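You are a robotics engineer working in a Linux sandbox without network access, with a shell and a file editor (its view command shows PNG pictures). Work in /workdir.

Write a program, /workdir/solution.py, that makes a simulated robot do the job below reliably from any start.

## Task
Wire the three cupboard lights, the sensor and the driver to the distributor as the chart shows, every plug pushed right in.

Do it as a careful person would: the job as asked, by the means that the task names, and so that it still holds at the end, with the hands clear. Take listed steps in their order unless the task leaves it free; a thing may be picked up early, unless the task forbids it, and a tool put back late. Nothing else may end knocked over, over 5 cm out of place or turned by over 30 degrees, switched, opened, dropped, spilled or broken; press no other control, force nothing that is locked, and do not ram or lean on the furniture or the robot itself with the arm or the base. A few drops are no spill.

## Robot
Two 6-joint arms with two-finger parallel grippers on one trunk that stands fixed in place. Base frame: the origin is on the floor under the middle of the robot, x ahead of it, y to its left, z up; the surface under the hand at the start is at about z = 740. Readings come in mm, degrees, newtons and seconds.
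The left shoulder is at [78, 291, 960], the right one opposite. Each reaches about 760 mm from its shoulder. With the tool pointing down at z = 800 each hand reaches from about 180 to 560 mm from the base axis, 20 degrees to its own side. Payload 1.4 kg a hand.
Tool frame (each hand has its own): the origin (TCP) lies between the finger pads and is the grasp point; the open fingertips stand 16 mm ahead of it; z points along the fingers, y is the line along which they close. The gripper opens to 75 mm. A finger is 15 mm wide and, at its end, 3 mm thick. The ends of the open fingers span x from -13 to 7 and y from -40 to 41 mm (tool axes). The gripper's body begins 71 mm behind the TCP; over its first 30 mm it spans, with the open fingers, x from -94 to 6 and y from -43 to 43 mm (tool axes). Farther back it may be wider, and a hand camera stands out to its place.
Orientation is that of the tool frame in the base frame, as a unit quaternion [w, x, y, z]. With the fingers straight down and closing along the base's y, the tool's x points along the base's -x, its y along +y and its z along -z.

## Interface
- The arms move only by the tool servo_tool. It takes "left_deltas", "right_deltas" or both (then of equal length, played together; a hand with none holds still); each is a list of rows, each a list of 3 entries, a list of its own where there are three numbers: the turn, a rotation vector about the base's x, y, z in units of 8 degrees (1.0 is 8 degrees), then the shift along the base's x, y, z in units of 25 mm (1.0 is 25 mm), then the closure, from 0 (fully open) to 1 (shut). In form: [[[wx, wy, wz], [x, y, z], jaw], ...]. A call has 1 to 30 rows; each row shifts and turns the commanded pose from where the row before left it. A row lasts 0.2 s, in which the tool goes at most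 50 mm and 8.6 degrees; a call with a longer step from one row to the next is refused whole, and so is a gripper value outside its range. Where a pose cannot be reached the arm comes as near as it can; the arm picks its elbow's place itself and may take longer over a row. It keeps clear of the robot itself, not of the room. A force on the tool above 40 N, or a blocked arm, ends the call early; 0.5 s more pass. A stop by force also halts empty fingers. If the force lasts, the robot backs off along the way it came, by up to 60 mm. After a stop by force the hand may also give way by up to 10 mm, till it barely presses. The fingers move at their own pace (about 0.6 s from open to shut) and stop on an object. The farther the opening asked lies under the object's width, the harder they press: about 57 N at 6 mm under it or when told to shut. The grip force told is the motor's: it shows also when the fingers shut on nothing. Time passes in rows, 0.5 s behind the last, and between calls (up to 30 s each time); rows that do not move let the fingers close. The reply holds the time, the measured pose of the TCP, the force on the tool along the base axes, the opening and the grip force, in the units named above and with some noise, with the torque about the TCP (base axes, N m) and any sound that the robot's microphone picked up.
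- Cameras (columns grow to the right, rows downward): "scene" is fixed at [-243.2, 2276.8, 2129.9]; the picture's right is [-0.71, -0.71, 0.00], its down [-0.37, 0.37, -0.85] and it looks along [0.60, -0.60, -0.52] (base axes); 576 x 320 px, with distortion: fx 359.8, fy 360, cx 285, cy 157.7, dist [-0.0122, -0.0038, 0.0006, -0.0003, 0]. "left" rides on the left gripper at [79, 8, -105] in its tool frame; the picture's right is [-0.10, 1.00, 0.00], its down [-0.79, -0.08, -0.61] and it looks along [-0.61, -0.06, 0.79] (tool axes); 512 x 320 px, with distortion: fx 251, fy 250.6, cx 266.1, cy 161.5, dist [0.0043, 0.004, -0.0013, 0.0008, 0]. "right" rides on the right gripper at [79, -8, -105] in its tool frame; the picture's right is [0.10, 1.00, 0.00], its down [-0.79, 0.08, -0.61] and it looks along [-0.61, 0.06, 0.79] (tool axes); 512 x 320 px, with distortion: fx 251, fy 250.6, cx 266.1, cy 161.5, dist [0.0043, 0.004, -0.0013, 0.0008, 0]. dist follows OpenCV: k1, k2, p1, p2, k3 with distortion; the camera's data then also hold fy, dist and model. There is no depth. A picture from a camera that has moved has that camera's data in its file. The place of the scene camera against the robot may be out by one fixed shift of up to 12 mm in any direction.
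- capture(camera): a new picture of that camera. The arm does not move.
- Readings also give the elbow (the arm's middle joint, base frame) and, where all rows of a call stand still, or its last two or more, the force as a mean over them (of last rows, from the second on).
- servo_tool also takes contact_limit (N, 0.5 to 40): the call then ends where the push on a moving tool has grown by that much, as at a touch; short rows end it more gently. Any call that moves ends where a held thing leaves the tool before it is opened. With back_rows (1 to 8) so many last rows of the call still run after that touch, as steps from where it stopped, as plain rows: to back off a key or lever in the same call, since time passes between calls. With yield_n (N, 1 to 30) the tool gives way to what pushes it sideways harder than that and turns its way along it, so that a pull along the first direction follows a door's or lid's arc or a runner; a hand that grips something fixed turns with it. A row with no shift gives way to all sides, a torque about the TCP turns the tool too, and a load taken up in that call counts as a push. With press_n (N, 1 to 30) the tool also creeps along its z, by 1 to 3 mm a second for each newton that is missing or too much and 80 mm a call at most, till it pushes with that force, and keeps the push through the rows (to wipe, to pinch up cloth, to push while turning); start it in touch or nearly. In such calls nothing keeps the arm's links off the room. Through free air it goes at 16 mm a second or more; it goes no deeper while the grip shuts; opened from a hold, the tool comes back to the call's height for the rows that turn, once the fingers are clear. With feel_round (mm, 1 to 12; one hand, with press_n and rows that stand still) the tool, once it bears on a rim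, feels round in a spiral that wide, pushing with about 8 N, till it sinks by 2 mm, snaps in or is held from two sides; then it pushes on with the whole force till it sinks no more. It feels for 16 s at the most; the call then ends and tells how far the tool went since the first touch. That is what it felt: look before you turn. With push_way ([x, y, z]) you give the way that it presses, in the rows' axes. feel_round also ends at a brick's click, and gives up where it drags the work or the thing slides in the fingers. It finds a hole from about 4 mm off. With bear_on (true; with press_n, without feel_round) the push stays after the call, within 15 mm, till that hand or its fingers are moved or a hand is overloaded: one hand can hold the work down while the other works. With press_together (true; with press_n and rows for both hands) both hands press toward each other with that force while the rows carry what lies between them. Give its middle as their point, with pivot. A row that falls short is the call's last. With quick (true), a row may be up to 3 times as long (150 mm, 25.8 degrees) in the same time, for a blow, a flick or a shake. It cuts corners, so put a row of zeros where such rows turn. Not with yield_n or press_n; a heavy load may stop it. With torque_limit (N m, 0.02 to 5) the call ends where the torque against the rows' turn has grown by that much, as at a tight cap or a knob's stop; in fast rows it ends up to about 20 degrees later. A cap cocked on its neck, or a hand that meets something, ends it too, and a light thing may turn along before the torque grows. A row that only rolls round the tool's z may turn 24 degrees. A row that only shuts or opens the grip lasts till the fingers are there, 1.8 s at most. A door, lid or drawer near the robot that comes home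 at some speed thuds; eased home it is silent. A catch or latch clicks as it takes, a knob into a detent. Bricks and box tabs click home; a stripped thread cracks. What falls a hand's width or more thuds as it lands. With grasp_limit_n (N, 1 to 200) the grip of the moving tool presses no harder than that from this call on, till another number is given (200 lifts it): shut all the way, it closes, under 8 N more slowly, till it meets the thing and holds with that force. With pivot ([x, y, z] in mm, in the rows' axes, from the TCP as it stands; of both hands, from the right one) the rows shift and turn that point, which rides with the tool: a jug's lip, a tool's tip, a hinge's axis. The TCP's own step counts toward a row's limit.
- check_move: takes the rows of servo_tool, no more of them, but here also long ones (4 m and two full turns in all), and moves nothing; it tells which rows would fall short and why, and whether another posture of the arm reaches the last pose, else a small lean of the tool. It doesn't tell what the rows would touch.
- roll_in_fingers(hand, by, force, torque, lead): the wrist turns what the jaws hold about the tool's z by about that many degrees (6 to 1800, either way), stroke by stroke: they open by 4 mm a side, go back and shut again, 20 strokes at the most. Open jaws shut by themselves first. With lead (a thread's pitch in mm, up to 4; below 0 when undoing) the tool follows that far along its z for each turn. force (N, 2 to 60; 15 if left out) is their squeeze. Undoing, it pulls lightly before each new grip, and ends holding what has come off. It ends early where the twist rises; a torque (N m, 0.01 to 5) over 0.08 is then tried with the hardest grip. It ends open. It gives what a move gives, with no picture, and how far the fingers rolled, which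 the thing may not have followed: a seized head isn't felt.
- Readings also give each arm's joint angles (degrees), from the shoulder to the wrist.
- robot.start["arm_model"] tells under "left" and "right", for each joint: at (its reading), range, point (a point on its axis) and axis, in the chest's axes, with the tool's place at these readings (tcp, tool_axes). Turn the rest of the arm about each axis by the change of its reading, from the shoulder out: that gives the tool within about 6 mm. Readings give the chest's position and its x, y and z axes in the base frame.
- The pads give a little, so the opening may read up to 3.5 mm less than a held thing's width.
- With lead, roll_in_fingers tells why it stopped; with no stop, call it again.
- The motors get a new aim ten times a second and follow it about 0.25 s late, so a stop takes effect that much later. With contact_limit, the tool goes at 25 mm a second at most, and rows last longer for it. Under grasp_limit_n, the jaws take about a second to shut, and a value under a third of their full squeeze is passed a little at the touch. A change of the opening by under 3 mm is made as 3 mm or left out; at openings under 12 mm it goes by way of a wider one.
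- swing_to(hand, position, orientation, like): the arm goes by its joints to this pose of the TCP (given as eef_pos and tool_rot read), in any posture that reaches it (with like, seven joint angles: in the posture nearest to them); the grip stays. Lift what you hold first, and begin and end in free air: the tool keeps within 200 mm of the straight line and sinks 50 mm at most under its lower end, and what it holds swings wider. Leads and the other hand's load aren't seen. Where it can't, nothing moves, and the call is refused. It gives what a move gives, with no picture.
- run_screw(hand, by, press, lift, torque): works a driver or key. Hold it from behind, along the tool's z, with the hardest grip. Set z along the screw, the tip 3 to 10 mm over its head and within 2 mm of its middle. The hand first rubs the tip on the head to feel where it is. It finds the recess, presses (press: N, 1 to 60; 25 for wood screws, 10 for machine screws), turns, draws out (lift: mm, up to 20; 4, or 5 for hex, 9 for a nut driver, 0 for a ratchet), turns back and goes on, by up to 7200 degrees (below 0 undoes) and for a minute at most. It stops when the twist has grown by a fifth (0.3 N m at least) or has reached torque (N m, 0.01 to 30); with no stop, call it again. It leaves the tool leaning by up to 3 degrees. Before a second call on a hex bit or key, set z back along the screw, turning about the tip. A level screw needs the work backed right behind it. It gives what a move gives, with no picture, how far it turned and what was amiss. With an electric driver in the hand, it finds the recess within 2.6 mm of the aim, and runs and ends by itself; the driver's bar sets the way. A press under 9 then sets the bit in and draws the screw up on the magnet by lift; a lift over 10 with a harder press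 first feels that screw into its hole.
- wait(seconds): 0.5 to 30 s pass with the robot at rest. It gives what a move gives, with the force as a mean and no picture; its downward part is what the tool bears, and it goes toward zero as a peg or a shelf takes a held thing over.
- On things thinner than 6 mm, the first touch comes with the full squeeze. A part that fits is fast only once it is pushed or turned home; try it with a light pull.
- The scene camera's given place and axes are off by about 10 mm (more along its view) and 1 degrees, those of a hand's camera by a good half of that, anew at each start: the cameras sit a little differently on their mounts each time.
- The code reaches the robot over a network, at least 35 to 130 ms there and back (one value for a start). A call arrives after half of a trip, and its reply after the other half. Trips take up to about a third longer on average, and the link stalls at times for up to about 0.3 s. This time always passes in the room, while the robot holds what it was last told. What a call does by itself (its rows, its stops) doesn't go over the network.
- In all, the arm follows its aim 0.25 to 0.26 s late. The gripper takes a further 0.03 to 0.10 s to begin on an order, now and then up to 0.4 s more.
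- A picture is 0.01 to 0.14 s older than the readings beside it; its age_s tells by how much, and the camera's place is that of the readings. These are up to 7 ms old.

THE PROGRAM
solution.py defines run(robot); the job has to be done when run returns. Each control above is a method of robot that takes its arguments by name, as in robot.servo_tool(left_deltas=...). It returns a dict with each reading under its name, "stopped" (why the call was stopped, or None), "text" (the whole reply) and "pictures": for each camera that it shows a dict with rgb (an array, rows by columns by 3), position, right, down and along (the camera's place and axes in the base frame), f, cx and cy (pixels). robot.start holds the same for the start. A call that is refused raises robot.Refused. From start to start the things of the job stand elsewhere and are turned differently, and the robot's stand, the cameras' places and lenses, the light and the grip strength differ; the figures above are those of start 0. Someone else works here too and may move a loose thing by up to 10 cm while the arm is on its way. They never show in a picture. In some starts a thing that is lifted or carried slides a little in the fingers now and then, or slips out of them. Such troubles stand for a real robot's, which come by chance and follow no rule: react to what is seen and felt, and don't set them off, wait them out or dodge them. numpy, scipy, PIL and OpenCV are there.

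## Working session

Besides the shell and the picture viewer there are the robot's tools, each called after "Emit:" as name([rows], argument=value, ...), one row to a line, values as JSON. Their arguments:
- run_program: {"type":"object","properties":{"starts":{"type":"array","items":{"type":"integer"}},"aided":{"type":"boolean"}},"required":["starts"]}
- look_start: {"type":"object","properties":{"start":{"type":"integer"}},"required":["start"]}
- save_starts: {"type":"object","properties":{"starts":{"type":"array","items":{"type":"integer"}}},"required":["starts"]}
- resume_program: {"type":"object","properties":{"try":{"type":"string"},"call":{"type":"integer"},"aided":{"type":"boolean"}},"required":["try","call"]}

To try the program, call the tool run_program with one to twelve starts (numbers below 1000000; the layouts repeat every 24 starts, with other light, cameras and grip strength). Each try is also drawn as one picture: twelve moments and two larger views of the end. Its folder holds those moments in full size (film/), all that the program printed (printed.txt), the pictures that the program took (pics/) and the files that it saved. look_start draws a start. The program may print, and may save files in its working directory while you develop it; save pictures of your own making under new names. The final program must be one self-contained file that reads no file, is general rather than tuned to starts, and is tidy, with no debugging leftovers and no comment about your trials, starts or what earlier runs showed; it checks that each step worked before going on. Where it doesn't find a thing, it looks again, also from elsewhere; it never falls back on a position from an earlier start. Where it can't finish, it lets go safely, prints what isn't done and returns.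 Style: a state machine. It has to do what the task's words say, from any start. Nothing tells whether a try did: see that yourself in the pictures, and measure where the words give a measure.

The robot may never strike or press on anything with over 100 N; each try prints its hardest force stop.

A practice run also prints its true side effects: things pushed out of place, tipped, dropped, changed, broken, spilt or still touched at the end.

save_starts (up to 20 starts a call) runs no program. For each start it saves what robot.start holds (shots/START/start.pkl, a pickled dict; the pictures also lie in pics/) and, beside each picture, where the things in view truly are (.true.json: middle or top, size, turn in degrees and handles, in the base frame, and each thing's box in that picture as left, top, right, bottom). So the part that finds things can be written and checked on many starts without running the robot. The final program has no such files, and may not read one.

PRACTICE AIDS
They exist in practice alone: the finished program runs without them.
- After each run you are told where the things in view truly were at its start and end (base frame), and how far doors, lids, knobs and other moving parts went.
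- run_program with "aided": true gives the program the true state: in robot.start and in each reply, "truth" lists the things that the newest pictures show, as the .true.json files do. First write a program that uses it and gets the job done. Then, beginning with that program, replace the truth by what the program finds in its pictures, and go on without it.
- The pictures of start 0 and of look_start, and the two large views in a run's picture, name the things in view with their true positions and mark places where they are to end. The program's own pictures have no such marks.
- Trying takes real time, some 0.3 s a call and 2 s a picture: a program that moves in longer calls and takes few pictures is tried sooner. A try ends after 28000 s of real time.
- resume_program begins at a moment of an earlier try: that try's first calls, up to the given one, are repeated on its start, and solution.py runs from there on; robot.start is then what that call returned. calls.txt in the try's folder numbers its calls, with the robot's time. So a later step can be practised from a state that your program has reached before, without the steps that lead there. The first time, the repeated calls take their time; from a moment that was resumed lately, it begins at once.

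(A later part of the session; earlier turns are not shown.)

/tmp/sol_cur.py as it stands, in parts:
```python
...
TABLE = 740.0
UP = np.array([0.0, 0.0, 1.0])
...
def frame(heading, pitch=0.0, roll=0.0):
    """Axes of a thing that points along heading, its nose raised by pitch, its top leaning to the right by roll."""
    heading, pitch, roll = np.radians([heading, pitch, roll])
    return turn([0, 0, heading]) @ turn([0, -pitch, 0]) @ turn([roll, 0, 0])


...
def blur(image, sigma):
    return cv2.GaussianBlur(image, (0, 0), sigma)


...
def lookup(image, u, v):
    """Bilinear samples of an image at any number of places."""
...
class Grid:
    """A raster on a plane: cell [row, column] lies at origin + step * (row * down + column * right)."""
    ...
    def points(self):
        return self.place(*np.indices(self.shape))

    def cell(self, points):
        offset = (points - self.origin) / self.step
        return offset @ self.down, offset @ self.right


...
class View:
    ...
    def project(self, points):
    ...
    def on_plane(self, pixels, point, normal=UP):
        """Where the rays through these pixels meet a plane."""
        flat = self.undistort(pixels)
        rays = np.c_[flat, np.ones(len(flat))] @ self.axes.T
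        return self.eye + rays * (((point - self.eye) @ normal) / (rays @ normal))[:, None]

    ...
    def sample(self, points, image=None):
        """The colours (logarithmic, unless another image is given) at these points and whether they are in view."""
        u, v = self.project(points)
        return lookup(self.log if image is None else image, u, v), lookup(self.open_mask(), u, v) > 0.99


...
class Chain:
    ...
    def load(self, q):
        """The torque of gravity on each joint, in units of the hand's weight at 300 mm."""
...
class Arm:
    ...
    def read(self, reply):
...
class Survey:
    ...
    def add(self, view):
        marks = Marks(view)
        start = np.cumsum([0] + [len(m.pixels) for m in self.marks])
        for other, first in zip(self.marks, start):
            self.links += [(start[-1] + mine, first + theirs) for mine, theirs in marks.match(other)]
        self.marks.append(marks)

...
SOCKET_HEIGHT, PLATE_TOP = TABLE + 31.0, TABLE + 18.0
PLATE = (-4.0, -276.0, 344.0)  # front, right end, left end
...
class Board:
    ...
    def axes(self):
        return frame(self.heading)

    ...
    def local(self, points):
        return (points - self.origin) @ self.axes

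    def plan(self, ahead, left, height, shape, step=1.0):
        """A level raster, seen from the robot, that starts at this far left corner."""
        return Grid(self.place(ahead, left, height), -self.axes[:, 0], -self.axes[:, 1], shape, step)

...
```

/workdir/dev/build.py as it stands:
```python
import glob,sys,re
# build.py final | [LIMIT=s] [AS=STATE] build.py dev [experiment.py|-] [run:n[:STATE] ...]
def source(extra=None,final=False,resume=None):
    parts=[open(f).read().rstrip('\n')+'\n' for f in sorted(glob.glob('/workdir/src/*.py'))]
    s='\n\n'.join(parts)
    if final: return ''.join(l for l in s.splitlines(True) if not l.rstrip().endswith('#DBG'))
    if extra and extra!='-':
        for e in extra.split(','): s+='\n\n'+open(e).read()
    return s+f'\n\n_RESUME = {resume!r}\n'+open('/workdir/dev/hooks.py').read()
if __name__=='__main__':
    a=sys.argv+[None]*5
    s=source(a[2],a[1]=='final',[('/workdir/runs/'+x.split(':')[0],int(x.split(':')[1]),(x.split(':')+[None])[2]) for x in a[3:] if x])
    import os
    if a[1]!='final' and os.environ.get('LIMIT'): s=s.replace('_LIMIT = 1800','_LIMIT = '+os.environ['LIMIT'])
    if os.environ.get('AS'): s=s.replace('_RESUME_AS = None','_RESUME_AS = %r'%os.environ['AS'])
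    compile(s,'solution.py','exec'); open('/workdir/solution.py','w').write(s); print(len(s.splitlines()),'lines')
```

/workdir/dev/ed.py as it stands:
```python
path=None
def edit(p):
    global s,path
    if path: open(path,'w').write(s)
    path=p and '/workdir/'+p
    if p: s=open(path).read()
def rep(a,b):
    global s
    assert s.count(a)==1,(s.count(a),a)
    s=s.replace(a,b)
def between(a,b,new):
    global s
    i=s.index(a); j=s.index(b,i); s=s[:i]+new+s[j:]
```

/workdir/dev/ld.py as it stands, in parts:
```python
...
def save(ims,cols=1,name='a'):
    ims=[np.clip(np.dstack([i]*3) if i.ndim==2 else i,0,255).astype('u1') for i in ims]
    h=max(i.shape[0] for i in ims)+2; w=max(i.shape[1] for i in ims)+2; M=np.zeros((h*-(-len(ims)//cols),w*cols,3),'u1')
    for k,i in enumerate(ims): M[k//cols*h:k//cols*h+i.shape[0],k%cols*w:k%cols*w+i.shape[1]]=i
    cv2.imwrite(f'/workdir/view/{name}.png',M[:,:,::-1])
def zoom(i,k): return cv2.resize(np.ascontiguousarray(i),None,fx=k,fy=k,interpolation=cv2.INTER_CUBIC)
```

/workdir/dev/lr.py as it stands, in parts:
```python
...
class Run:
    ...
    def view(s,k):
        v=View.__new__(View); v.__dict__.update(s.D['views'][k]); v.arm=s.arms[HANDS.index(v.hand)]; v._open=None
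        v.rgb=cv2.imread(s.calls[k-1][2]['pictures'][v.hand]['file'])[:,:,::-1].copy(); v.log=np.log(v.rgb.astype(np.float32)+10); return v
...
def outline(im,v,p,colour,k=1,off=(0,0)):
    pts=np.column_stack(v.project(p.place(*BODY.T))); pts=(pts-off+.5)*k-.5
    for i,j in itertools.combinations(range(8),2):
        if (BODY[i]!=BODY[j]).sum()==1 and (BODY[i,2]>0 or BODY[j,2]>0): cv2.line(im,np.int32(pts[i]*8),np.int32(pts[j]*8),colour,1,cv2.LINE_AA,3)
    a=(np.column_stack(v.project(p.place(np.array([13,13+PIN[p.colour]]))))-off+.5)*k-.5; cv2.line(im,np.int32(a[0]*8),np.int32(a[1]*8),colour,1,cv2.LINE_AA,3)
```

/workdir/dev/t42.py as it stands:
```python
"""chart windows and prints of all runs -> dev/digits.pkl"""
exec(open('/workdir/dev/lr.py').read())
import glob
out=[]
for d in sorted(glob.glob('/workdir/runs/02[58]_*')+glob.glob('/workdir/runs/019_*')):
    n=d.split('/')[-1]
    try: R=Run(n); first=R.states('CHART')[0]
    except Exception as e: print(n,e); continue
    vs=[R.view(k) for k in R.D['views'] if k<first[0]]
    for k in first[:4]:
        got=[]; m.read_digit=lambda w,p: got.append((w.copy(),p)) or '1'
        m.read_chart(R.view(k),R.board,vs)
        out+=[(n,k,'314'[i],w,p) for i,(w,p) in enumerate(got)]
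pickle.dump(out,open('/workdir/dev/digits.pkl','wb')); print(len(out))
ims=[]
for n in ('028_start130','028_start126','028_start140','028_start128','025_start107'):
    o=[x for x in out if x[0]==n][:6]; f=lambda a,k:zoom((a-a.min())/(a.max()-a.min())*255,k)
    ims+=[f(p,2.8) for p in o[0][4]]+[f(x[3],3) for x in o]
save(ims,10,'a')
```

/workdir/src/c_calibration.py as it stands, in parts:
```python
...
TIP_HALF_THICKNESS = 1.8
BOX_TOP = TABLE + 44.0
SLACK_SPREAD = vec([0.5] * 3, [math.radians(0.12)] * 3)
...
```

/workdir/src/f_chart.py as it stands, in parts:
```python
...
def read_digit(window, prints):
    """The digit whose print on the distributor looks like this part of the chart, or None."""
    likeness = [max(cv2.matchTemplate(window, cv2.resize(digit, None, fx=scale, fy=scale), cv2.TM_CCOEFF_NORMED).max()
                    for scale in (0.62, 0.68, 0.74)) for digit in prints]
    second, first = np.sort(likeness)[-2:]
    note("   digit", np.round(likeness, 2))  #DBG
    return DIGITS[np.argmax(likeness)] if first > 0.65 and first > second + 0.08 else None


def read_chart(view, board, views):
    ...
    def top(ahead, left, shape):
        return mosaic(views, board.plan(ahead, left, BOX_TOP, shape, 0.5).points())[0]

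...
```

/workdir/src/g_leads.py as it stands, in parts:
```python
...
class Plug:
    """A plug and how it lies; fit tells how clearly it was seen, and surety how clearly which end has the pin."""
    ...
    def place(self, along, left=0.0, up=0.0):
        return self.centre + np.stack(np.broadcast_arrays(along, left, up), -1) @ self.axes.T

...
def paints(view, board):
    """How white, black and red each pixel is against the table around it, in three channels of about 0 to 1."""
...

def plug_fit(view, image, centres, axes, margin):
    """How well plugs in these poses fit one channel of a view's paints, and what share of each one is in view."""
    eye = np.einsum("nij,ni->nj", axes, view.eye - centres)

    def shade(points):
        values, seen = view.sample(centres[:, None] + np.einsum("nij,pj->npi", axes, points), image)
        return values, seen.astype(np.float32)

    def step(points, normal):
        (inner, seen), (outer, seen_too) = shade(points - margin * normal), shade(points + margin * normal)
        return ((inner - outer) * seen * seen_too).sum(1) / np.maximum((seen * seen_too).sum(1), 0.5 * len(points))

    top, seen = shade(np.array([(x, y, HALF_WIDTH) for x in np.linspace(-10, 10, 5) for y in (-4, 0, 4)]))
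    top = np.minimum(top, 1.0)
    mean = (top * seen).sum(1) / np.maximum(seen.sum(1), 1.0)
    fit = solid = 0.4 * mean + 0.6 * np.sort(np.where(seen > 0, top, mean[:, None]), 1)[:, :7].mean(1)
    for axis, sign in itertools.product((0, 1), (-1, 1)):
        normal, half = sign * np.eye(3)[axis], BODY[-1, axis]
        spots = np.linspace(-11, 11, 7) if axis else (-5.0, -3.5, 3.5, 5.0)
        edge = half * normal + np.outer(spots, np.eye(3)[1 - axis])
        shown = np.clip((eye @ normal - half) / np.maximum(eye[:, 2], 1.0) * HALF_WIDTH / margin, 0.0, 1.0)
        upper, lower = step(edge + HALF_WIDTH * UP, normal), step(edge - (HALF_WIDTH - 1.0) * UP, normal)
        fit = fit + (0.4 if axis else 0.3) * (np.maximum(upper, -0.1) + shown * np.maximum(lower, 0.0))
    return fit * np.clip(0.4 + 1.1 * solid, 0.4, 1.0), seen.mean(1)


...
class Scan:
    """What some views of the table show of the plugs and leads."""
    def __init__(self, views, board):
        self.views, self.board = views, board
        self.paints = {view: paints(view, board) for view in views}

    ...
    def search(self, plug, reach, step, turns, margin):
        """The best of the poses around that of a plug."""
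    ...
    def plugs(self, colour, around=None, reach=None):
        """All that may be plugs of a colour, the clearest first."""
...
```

```bash
cd /workdir && sed -n 62,194p src/c_calibration.py; sed -n 60,134p src/e_board.py
```

```text
        image = np.uint8(128 + 127 * np.tanh(4 * relief))
        table = shrink(table_mask(colour, seen) & (np.abs(blur(relief, 2)) < 0.15), 6)
        sift = cv2.SIFT_create(0, 3, 0.015, 8, 1.6)
        found = {spot.pt: spot for spot in sift.detect(image, shrink(seen, 4).astype(np.uint8)) if spot.size < 12}
        ranked = sorted(found.values(), key=lambda spot: -spot.response)
        plain = [spot for spot in ranked if table[int(spot.pt[1]), int(spot.pt[0])]][:250]
        spots = plain + [spot for spot in ranked if not table[int(spot.pt[1]), int(spot.pt[0])]][:200]
        if not spots:
            return
        for spot in spots:
            spot.angle = 0
        spots, self.looks = sift.compute(image, spots)
        columns, rows = np.transpose([spot.pt for spot in spots]) - 0.25
        self.on_table = table[rows.astype(int), columns.astype(int)]
        self.places = grid.place(rows, columns)
        self.pixels = np.column_stack(view.project(self.places))

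    def match(self, other):
        """Index pairs of the spots that both pictures show."""
        pairs = []
        if min(len(self.looks), len(other.looks)) < 8:
            return pairs
        for height, on_table in ((0.0, True), (BOX_TOP - TABLE, False)):
            mine, theirs = [np.flatnonzero(marks.on_table == on_table) for marks in (self, other)]
            if min(len(mine), len(theirs)) < 8:
                continue
            a, b = [marks.view.on_plane(marks.pixels[index], UP * (TABLE + height))[:, :2]
                    for marks, index in ((self, mine), (other, theirs))]
            first, second = self.looks[mine], other.looks[theirs]
            unlike = (first ** 2).sum(1)[:, None] + (second ** 2).sum(1) - 2 * first @ second.T
            unlike[norm(a[:, None] - b, 2) > 55] = 1e7
            best = unlike.argmin(1)
            least, next_least = np.partition(unlike, 1, axis=1)[:, :2].T
            good = np.flatnonzero((least < 0.72 * next_least) & (least < 280 ** 2)
                                  & (unlike.argmin(0)[best] == np.arange(len(mine))))
            if len(good) < 7:
                continue
            mapping, agree = cv2.estimateAffine2D(a[good], b[best[good]], ransacReprojThreshold=2.5)
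            if mapping is not None and agree.sum() >= 6 and np.abs(mapping[:, :2] - np.eye(2)).max() < 0.2:
                good = good[agree.ravel() > 0]
                pairs += zip(mine[good], theirs[best[good]])
        return pairs


def table_mask(colour, seen):
    """Where a rectified picture shows the green top of the table."""
    smooth = masked_blur(colour, seen.astype(np.float32), 3)
    green = greenness(smooth)
    return seen & (green > 0.5 * np.percentile(green[seen], 80)) & (green > 0.03) & (smooth.mean(2) > 3.9)


class Survey:
    """Fits both arms' models so that all pictures agree on where the marks are (bundle adjustment)."""

    def __init__(self, arms):
        self.arms, self.marks, self.links = list(arms), [], []

    def add(self, view):
        marks = Marks(view)
        start = np.cumsum([0] + [len(m.pixels) for m in self.marks])
        for other, first in zip(self.marks, start):
            self.links += [(start[-1] + mine, first + theirs) for mine, theirs in marks.match(other)]
        self.marks.append(marks)

    def tracks(self):
        """For each sighting of a mark seen more than once: its picture, its mark, its ray and whether on the table."""
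        views = np.repeat(np.arange(len(self.marks)), [len(m.pixels) for m in self.marks])
        graph = sparse.coo_matrix((np.ones(len(self.links)), np.transpose(self.links)), shape=(len(views),) * 2)
        labels = csgraph.connected_components(graph, directed=False)[1]
        keep = np.bincount(labels)[labels] > 1
        rays = np.vstack([m.view.undistort(m.pixels) for m in self.marks if len(m.pixels)])
        on_table = np.concatenate([m.on_table for m in self.marks])
        return views[keep], np.unique(labels[keep], return_inverse=True)[1], rays[keep], on_table[keep]

    def fit(self, rounds=14, tolerance=16.0):
        """Returns how many sightings agree with the fit for each arm."""
        if not self.links:
            return [0] * len(self.arms)
        views = [m.view for m in self.marks]
        which, mark, rays, on_table = self.tracks()
        count, size = np.bincount(mark), len(MODEL_MEAN)
        flat = np.bincount(mark, on_table) > 0
        height = np.where(flat, TABLE, BOX_TOP)
        eyes, axes = np.array([v.eye for v in views])[which], np.array([v.axes for v in views])[which]
        way = np.einsum("nij,nj->ni", axes, np.c_[rays, np.ones(len(rays))])
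        hits = eyes + way * ((height[mark] - eyes[:, 2]) / way[:, 2])[:, None]
        places = np.column_stack([np.bincount(mark, hits[:, k]) / count for k in range(3)])
        owner = np.array([self.arms.index(v.arm) for v in views])
        shared = size * len(self.arms)
        stiffness = vec(np.tile(MODEL_SPREAD, len(self.arms)), np.tile(SLACK_SPREAD, len(views))) ** -2.0
        for step in range(rounds):
            scale = max(0.6, tolerance * 0.7 ** step)
            eyes, axes = np.array([v.eye for v in views])[which], np.array([v.axes for v in views])[which]
            offset = places[mark] - eyes
            local = np.einsum("nji,nj->ni", axes, offset)
            focal = views[0].lens[0, 0]
            error = focal * (local[:, :2] / local[:, 2:] - rays)
            weight = 1.0 / (0.5 * np.sqrt(1 + (norm(error, 1) / scale) ** 2))
            by_local = np.concatenate([np.broadcast_to(np.eye(2), (len(rays), 2, 2)),
                                       -(local[:, :2] / local[:, 2:])[..., None]], 2)
            by_place = (weight * focal / local[:, 2])[:, None, None] * by_local @ axes.transpose(0, 2, 1)
            by_camera = np.concatenate([-by_place, by_place @ skew(offset)], 2)
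            by_model = by_camera @ np.array([v.arm.camera_jacobian(v) for v in views])[which]
            cameras = sparse.hstack([block_rows(by_model, owner[which], len(self.arms)),
                                     block_rows(by_camera, which, len(views))]).tocsr()
            points = block_rows(by_place, mark, len(count))
            error = error * weight[:, None]
            lifted = places[:, 2] - height
            hold = np.where(flat, 0.4 ** -2.0 / (1 + (lifted / scale) ** 2), 15.0 ** -2.0)
            blocks = np.tile(np.eye(3) * 1e-6, (len(count), 1, 1))
            np.add.at(blocks, mark, by_place.transpose(0, 2, 1) @ by_place)
            blocks[:, 2, 2] += hold
            inverse = sparse.block_diag(np.linalg.inv(blocks), format="csr")
            pull = points.T @ error.ravel() + np.outer(hold * lifted, UP).ravel()
            mixed = cameras.T @ points
            strain = vec(*[arm.model - MODEL_MEAN for arm in self.arms], *[v.slack for v in views])
            normal = (cameras.T @ cameras - mixed @ inverse @ mixed.T).toarray() + np.diag(stiffness)
            change = -np.linalg.solve(normal, cameras.T @ error.ravel() + stiffness * strain - mixed @ (inverse @ pull))
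            places -= (inverse @ (pull + mixed.T @ change)).reshape(-1, 3)
            for arm, part in zip(self.arms, change[:shared].reshape(-1, size)):
                arm.model += part
            for view, part in zip(views, change[shared:].reshape(-1, 6)):
                view.slack += part
                view.update()
        agree = norm(error, 1) / weight < 1.0
        self.debug = dict(places=places, flat=flat, count=count, agree=np.bincount(which, agree, len(views)), err=norm(error, 1) / weight)  #DBG
        return [int(agree[owner[which] == k].sum()) for k in range(len(self.arms))]


def block_rows(blocks, columns, count):
    """A sparse matrix with one of these blocks in each block row, in the given block column."""
    return sparse.bsr_matrix((blocks, columns, np.arange(len(blocks) + 1)),
                             shape=(len(blocks) * blocks.shape[1], count * blocks.shape[2])).tocsr()
            picture[np.hypot(left - middle, ahead - 52) < 25, 0] = 1.1
            picture[(abs(left - middle) < 28) & (abs(ahead - 12.5) < 8.5), 1] = 0.8
        return picture

    @classmethod
    def find(cls, views):
        """The board where the pattern of its boxes fits best, and how well it fits (1 at the most)."""
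        best = (-1.0, cls((450.0, 0.0), 0.0))
        for step, turns, depth, width in ((6.0, np.arange(-60, 61, 3.0), 400, 800), (2.0, np.arange(-3, 3.1, 0.5), 100, 360)):
            pattern, around = blur(cls.pattern(step), 0.7), best[1]
            for heading in around.heading + turns:
                grid = cls(around.origin, heading).plan(depth + 20, width + 30, BOX_TOP,
                                                        (int(2 * depth / step) - 2, int(2 * width / step)), step)
                colour, quality = mosaic(views, grid.points())
                picture = np.dstack([colour.mean(2), 2.0 * np.minimum(colourfulness(colour), 0.4)])
                picture[quality == 0] = np.median(picture[quality > 0], 0) if quality.any() else 0.0
                fits = np.nan_to_num(cv2.matchTemplate(blur(picture, 0.7), pattern, cv2.TM_CCOEFF_NORMED))
                row, column = np.unravel_index(fits.argmax(), fits.shape)
                if fits.max() > best[0] or best[1] is around:
                    best = (fits.max(), cls(grid.place(row + 84 / step, column + 340 / step), heading))
        return best[1], best[0]

    def sight(self, view, left, reach):
        """Where the view shows the open socket that is expected here, as (left, height) on the faces, or None."""
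        step, half = 0.5, int((reach + 7) / 0.5)
        offsets = step * np.arange(-half, half + 1)
        colour, seen = view.sample(self.place(0.0, left + offsets, SOCKET_HEIGHT + offsets[:, None]))
        grey = colour.mean(2)
        distance = np.hypot(offsets, offsets[:, None])
        usable = shrink(seen, 7) & (distance <= reach)
        if not usable.any():
            return None
        weight = seen.astype(np.float32)
        depth = np.where(usable, masked_blur(grey, weight, 7.0) - masked_blur(grey, weight, 2.5), -1.0)
        row, column = np.unravel_index(depth.argmax(), depth.shape)
        around = np.hypot(offsets - offsets[column], offsets[:, None] - offsets[row])
        rim = grey[seen & (around > 4.5) & (around < 6.5)]
        contrast = np.median(rim) - grey[row, column]
        if contrast < 0.2 or np.percentile(rim, 90) - np.percentile(rim, 10) > 0.6 * contrast:
            return None
        mass = np.maximum(np.median(rim) - 0.4 * contrast - grey, 0.0) * (around < 5.0)
        if (mass[~shrink(seen, 1)] > 0).any():
            return None
        return np.array([left + (mass * offsets).sum() / mass.sum(),
                         SOCKET_HEIGHT + (mass * offsets[:, None]).sum() / mass.sum()])

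    def sightings(self, view, sockets, reach):
        """(socket, where it is seen) for those of these sockets that the view shows near and square enough."""
        eye = self.local(view.eye)
        near = [left for left in sockets if 0.55 * norm(eye - [0, left, SOCKET_HEIGHT]) < -eye[0] < 290]
        return [(left, seen) for left in near if (seen := self.sight(view, left, reach)) is not None]

    def refine(self, views, sockets):
        """Moves the board to where its sockets are seen. Returns how many sightings agree."""
        agree = 0
        for reach in (8.0, 5.0, 3.0):
            rows, errors = [], []
            for view in views:
                eye = self.local(view.eye)
                for left, seen in self.sightings(view, sockets, reach):
                    slope = (eye[1:] - seen) / -eye[0]
                    rows += [[slope[0], 1.0, -slope[0] * left, 0.0], [slope[1], 0.0, -slope[1] * left, 1.0]]
                    errors += list(seen - [left, SOCKET_HEIGHT])
            if len(errors) < 12:
                return 0
            rows, errors, weight = np.array(rows), np.array(errors), np.ones(len(errors))
            for _ in range(6):
                shift = np.linalg.solve(rows.T * weight @ rows + np.diag([0.01, 0.01, 500.0, 4.0]),
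                                        rows.T * weight @ errors)
                weight = 1.0 / (1.0 + (errors - rows @ shift) ** 2)
            self.origin, self.heading = self.place(shift[0], shift[1], 0.0), self.heading + math.degrees(shift[2])
            agree = int((weight > 0.4).sum() // 2)
            note("board", self.origin, round(self.heading, 2), shift, len(errors) // 2, agree, (1.48 * np.median(abs(errors - rows @ shift))).round(2))  #DBG
        return agree
```

```bash
cd /workdir && cat > /tmp/e.py <<'EOF'
exec(open('/workdir/dev/ed.py').read())
edit('src/c_calibration.py')
rep("BOX_TOP = TABLE + 44.0","BOX_TOP = TABLE + 45.0")
edit('src/f_chart.py')
rep("board.plan(ahead, left, BOX_TOP, shape, 0.5).points())[0]","board.plan(ahead, left, BOX_TOP + 1.0, shape, 0.5).points(), sharpness=16.0)[0]")
edit(None)
EOF
python3 /tmp/e.py; python3 dev/build.py dev; python3 dev/t42.py; cat > dev/t44.py <<'EOF'
exec(open('/workdir/dev/lr.py').read())
D=pickle.load(open('/workdir/dev/digits.pkl','rb'))
def old(w,P): return [max(cv2.matchTemplate(w,cv2.resize(p,None,fx=s,fy=s),cv2.TM_CCOEFF_NORMED).max() for s in (.62,.68,.74)) for p in P]
def new(w,P):
    sharp=lambda i: blur(i,.8)-blur(i,4.)
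    return [max(cv2.matchTemplate(sharp(w),sharp(cv2.resize(p,None,fx=s,fy=s)),cv2.TM_CCOEFF_NORMED).max() for s in (.62,.68,.74)) for p in P]
for f in (old,new):
    r=[]
    for n,k,d,w,P in D:
        l=np.array(f(w,P)); i=int(d)-1; r.append((l[i],l[i]-np.delete(l,i).max()))
    print(f.__name__,np.percentile(r,[0,1,5,50],axis=0).round(2).T.tolist())
EOF
python3 dev/t44.py
```

```text
2239 lines
231
old [[0.88, 0.89, 0.91, 0.95], [0.11, 0.14, 0.15, 0.22]]
new [[0.82, 0.83, 0.85, 0.93], [0.14, 0.15, 0.18, 0.28]]
```

```bash
cd /workdir && sed -i 's/first > 0.65 and first > second + 0.08/first > 0.7 and first > second + 0.05/' src/f_chart.py; cat dev/truth.py; ls shots | tr '\n' ' '; ls runs/028_start120; head -c 600 runs/028_start120/pics/000_left.true.json 2>/dev/null; grep -l "truth" dev/t*.py
```

```text
import json,glob,re
def true_plugs(s):
    T={}
    for f in glob.glob(f'/workdir/shots/{s%24}/pics/*.true.json'):
        for t in json.load(open(f))['things']:
            if 'plug' in t['name']: T[tuple(t['centre'])]=t['name'].split()[0]
    return T
0 1 10 11 12 13 14 15 16 17 18 19 2 20 21 22 23 24 25 26 27 28 29 3 30 31 32 33 34 35 4 5 6 7 8 9 calls.pkl
calls.txt
film
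film.png
log.txt
pics
printed.txt
snaps.pkl
solution.py
views.pkl
dev/t1.py
```

```bash
cd /workdir && cat > /tmp/e.py <<'EOF'
exec(open('/workdir/dev/ed.py').read())
edit('src/g_leads.py')
rep('''def plug_fit(''','''def before_plate(view, board, paint):
    """The paints with what lies before the plate's grey front judged against that front, which is alike all along."""
    if board.local(view.eye)[0] > PLATE[0] - 10.0:
        return paint
    light = blur(view.log.mean(2), 0.6)
    front = Grid(board.place(PLATE[0], PLATE[2], PLATE_TOP), -UP, -board.axes[:, 1], (20, int(PLATE[2] - PLATE[1])))
    shades, seen = view.sample(front.points(), light)
    ground = np.ma.median(np.ma.array(shades, mask=~seen), 1, keepdims=True).filled(0.0)
    for spread in (0.3, 0.2, 0.15):
        weight = seen * np.exp(-((shades - ground) / spread) ** 2)
        total, weight = ndimage.gaussian_filter1d([shades * weight, weight], 20.0)
        ground = np.float32((total + 0.02 * ground) / (weight + 0.02))
    places = view.on_plane(np.indices(light.shape)[::-1].reshape(2, -1).T, front.origin, board.axes[:, 0])
    rows, columns = [each.reshape(light.shape) for each in front.cell(places)]
    light -= lookup(ground, columns, rows)
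    own = np.dstack([np.clip(light / 0.5, 0.0, 1.0), np.clip((-light - 0.08) / 0.35, 0.0, 1.0) * (paint[..., 2] < 0.2), paint[..., 2]])
    share = np.clip(np.minimum(rows, PLATE_TOP - TABLE + 1.0 - rows), 0.0, 1.0) * (columns > 0) * (columns < front.shape[1])
    return np.float32(paint + share[..., None] * (own - paint))


def plug_fit(''')
rep("{view: paints(view, board) for view in views}","{view: before_plate(view, board, paints(view, board)) for view in views}")
edit(None)
EOF
python3 /tmp/e.py; python3 dev/build.py dev; cat > dev/t45.py <<'EOF'
exec(open('/workdir/dev/lr.py').read())
out=[]
for a in sys.argv[1:]:
    n,c=a.split(':'); R=Run(n); c=int(c); k=max(j for j in R.D['views'] if j<=c); v=R.view(k)
    l=[l for l in R.log if '] plan ' in l and int(l[1:].split()[0])<=c][-1]; g=re.search(r'plan (\w+) \[ *([-\d.]+) +([-\d.]+) *\] (-?\d+)',l)
    p=Plug(g[1],R.board.place(float(g[2]),float(g[3]),TABLE+6.5),frame(float(g[4]))); W=50; K=2.5
    u,w=map(int,v.project(p.centre)); off=(u-W,w-35); S=Scan([v],R.board); P0=paints(v,R.board); P1=S.paints[v]; ims=[]
    for P in (None,P0,P1):
        im=np.ascontiguousarray(zoom((255*(v.rgb/255)**.7 if P is None else P[...,[2,0,1]]*230)[w-35:w+35,u-W:u+W].astype('f4'),K).clip(0,255).astype('u1'))
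        if P is not None:
            S.paints[v]=P; q=S.plugs(p.colour,p.centre,45.)[0]; outline(im,v,q,(255,255,0),K,off); print(a,R.board.local(q.centre)[:2].round(1),round(q.heading),round(q.fit,2),end=' | ')
        ims.append(im[::-1,::-1])
    print(); out.append(np.hstack(ims))
save(out,2,'a')
EOF
grep -H "\] plan" runs/02[58]*/log.txt | sed 's/  */ /g; s/\[ /[/g' | awk '{gsub(/\[/,"",$5); if ($5>-27) print $1,$4,$5,$6}' | sed 's/runs\///; s/\/log.txt:\[/:/' | awk '{k=substr($1,1,12) $2 int($4/15); n[k]++; if(n[k]==2) print $1,$2,$3}' | tr '\n' ';'
```

```text
2259 lines
025_start100:90 black -79.;025_start100:120 white -85.;025_start100:410 white -72.;025_start100:482 white -82.;025_start100:663 white -85.;025_start100:757 black -90.;025_start100:808 black -28.;025_start101:96 black -35.;025_start101:133 white -83.;025_start101:406 white -91.;025_start101:453 white -29.;025_start101:505 black -35.;025_start101:551 black -49.;025_start101:601 red -77.;025_start103:109 black -35.;025_start103:157 black -41.;025_start103:245 black -91.;025_start103:277 white -89.;025_start103:523 black -28.;025_start103:555 white -35.;025_start103:697 black -38.;025_start103:741 red -65.;025_start105:88 black -28.;025_start105:395 white -6.;025_start105:491 black -32.;025_start105:539 black -50.;025_start105:585 red -67.;025_start107:90 black -69.;025_start107:229 white -89.;025_start107:496 black -62.;025_start107:543 white -32.;025_start109:91 black -29.;025_start109:363 black -40.;025_start109:408 white -38.;025_start109:506 black -73.;025_start109:553 black -66.;025_start110:105 black -42.;025_start110:189 white -79.;025_start110:301 white -87.;025_start110:378 white -76.;025_start110:532 white -70.;025_start110:632 black -30.;025_start110:681 black -70.;025_start110:728 red -50.;025_start111:91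 black -55.;025_start111:412 black -37.;025_start111:540 black -28.;025_start111:586 black -83.;025_start111:634 red -57.;025_start112:142 white -45.;025_start112:397 black -60.;025_start112:431 white -4.;025_start112:534 black -66.;025_start112:659 black -40.;025_start112:797 black -75.;025_start112:847 red -92.;025_start113:454 white -78.;025_start113:504 black -47.;025_start113:700 black -52.;025_start113:840 black -49.;025_start98:130 black -42.;025_start99:126 black -43.;025_start99:397 black -31.;025_start99:525 black -31.;025_start99:574 black -52.;025_start99:621 red -67.;028_start120:171 black -41.;028_start120:205 white -70.;028_start121:569 white -39.;028_start121:720 black -62.;028_start124:96 black -79.;028_start124:130 white -84.;028_start124:363 black -71.;028_start124:409 white -81.;028_start124:544 black -85.;028_start124:697 black -36.;028_start124:889 red -64.;028_start126:158 black -75.;028_start126:394 white -91.;028_start126:439 black -29.;028_start126:469 white -34.;028_start126:565 black -69.;028_start126:612 black -51.;028_start126:658 red -47.;028_start128:124 white -99.;028_start128:182 white -94.;028_start128:360 black -74.;028_start128:402 white -78.;028_start128:552 black -64.;028_start128:660 red -76.;028_start132:153 black -42.;028_start132:188 white -82.;028_start132:436 black -34.;028_start132:469 white -77.;028_start132:607 black -35.;028_start132:659 red -77.;028_start138:89 black -55.;028_start138:121 white -70.;028_start138:354 black -31.;028_start138:473 black -91.;028_start138:524 black -42.;028_start138:567 red -78.;028_start139:92 black -37.;028_start139:126 white -73.;028_start139:384 black -78.;028_start139:513 black -29.;028_start139:565 black -61.;028_start139:619 red -76.;028_start140:136 white -76.;028_start140:234 white -36.;028_start140:238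 white -38.;028_start140:349 red -65.;028_start140:514 white -37.;028_start140:607 black -69.;028_start140:655 black -73.;028_start140:719 black -59.;028_start142:88 black -46.;028_start142:121 black -62.;028_start142:152 white -97.;028_start142:427 white -96.;028_start142:571 black -32.;028_start142:617 red -70.;
```

```bash
cd /workdir && python3 - > /tmp/near.txt <<'EOF'
import glob,re
for f in sorted(glob.glob('runs/02[58]*/log.txt')):
    L=open(f).read().splitlines(); seen=set()
    for a,l in zip(L,L[1:]):
        g=re.search(r'^\[(\d+) .*plan (\w+) \[ *([-\d.]+) +([-\d.]+) *\] (-?\d+)',l)
        if g and '] inspect' in a and float(g[3])>-25:
            k=(g[2],round(float(g[4])/30))
            if k not in seen: print(f.split('/')[1]+':'+g[1]); seen.add(k)
EOF
wc -l /tmp/near.txt; python3 dev/t45.py $(cat /tmp/near.txt | tail -16) | cut -c5-
```

```text
26 /tmp/near.txt
start112:431 [ -4.5 431.1] 75 2.12 | 025_start112:431 [ -4.5 431.1] 75 2.12 | 
start113:95 [ -16.2 -102.7] -83 1.46 | 025_start113:95 [ -15.2 -103.1] -80 1.58 | 
start98:120 [-12.9 -48.5] -76 1.07 | 025_start98:120 [-11.7 -49.1] -80 1.51 | 
start99:89 [-18.5 -31.6] -107 0.76 | 025_start99:89 [-14.5 -32.5] -85 1.33 | 
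start120:93 [-20. -13.] -92 0.91 | 028_start120:93 [-14.  -13.9] -89 1.58 | 
start124:182 [ -24.5 -183. ] -86 1.89 | 028_start124:182 [ -24.5 -183. ] -86 1.89 | 
start124:395 [-19.6 253.4] 99 1.72 | 028_start124:395 [-19.6 253.4] 99 1.72 | 
start128:91 [-16.7   8. ] -81 1.59 | 028_start128:91 [-16.9   8. ] -82 1.59 | 
start128:390 [-18.9 322.5] 99 1.98 | 028_start128:390 [-18.9 322.5] 99 1.98 | 
start132:92 [-18.4 -68. ] 108 0.75 | 028_start132:92 [-14.9 -77.2] -88 1.53 | 
start132:561 [-29.8 164.6] -1 1.56 | 028_start132:561 [-29.8 164.6] -1 1.56 | 
start140:101 [-22.5 -61.5] -94 1.37 | 028_start140:101 [-22.5 -61.5] -94 1.37 | 
start140:190 [ -14.  -156.2] -75 1.36 | 028_start140:190 [ -13.6 -156.3] -76 1.58 | 
start140:483 [-23.9 302. ] 40 1.65 | 028_start140:483 [-23.9 301.6] 38 1.6 | 
start141:94 [ -17.5 -144.5] -78 1.58 | 028_start141:94 [ -13.1 -149.2] 132 1.4 | 
start142:396 [-24. 315.] 36 1.7 | 028_start142:396 [-24.3 315.4] 38 1.64 | 
```

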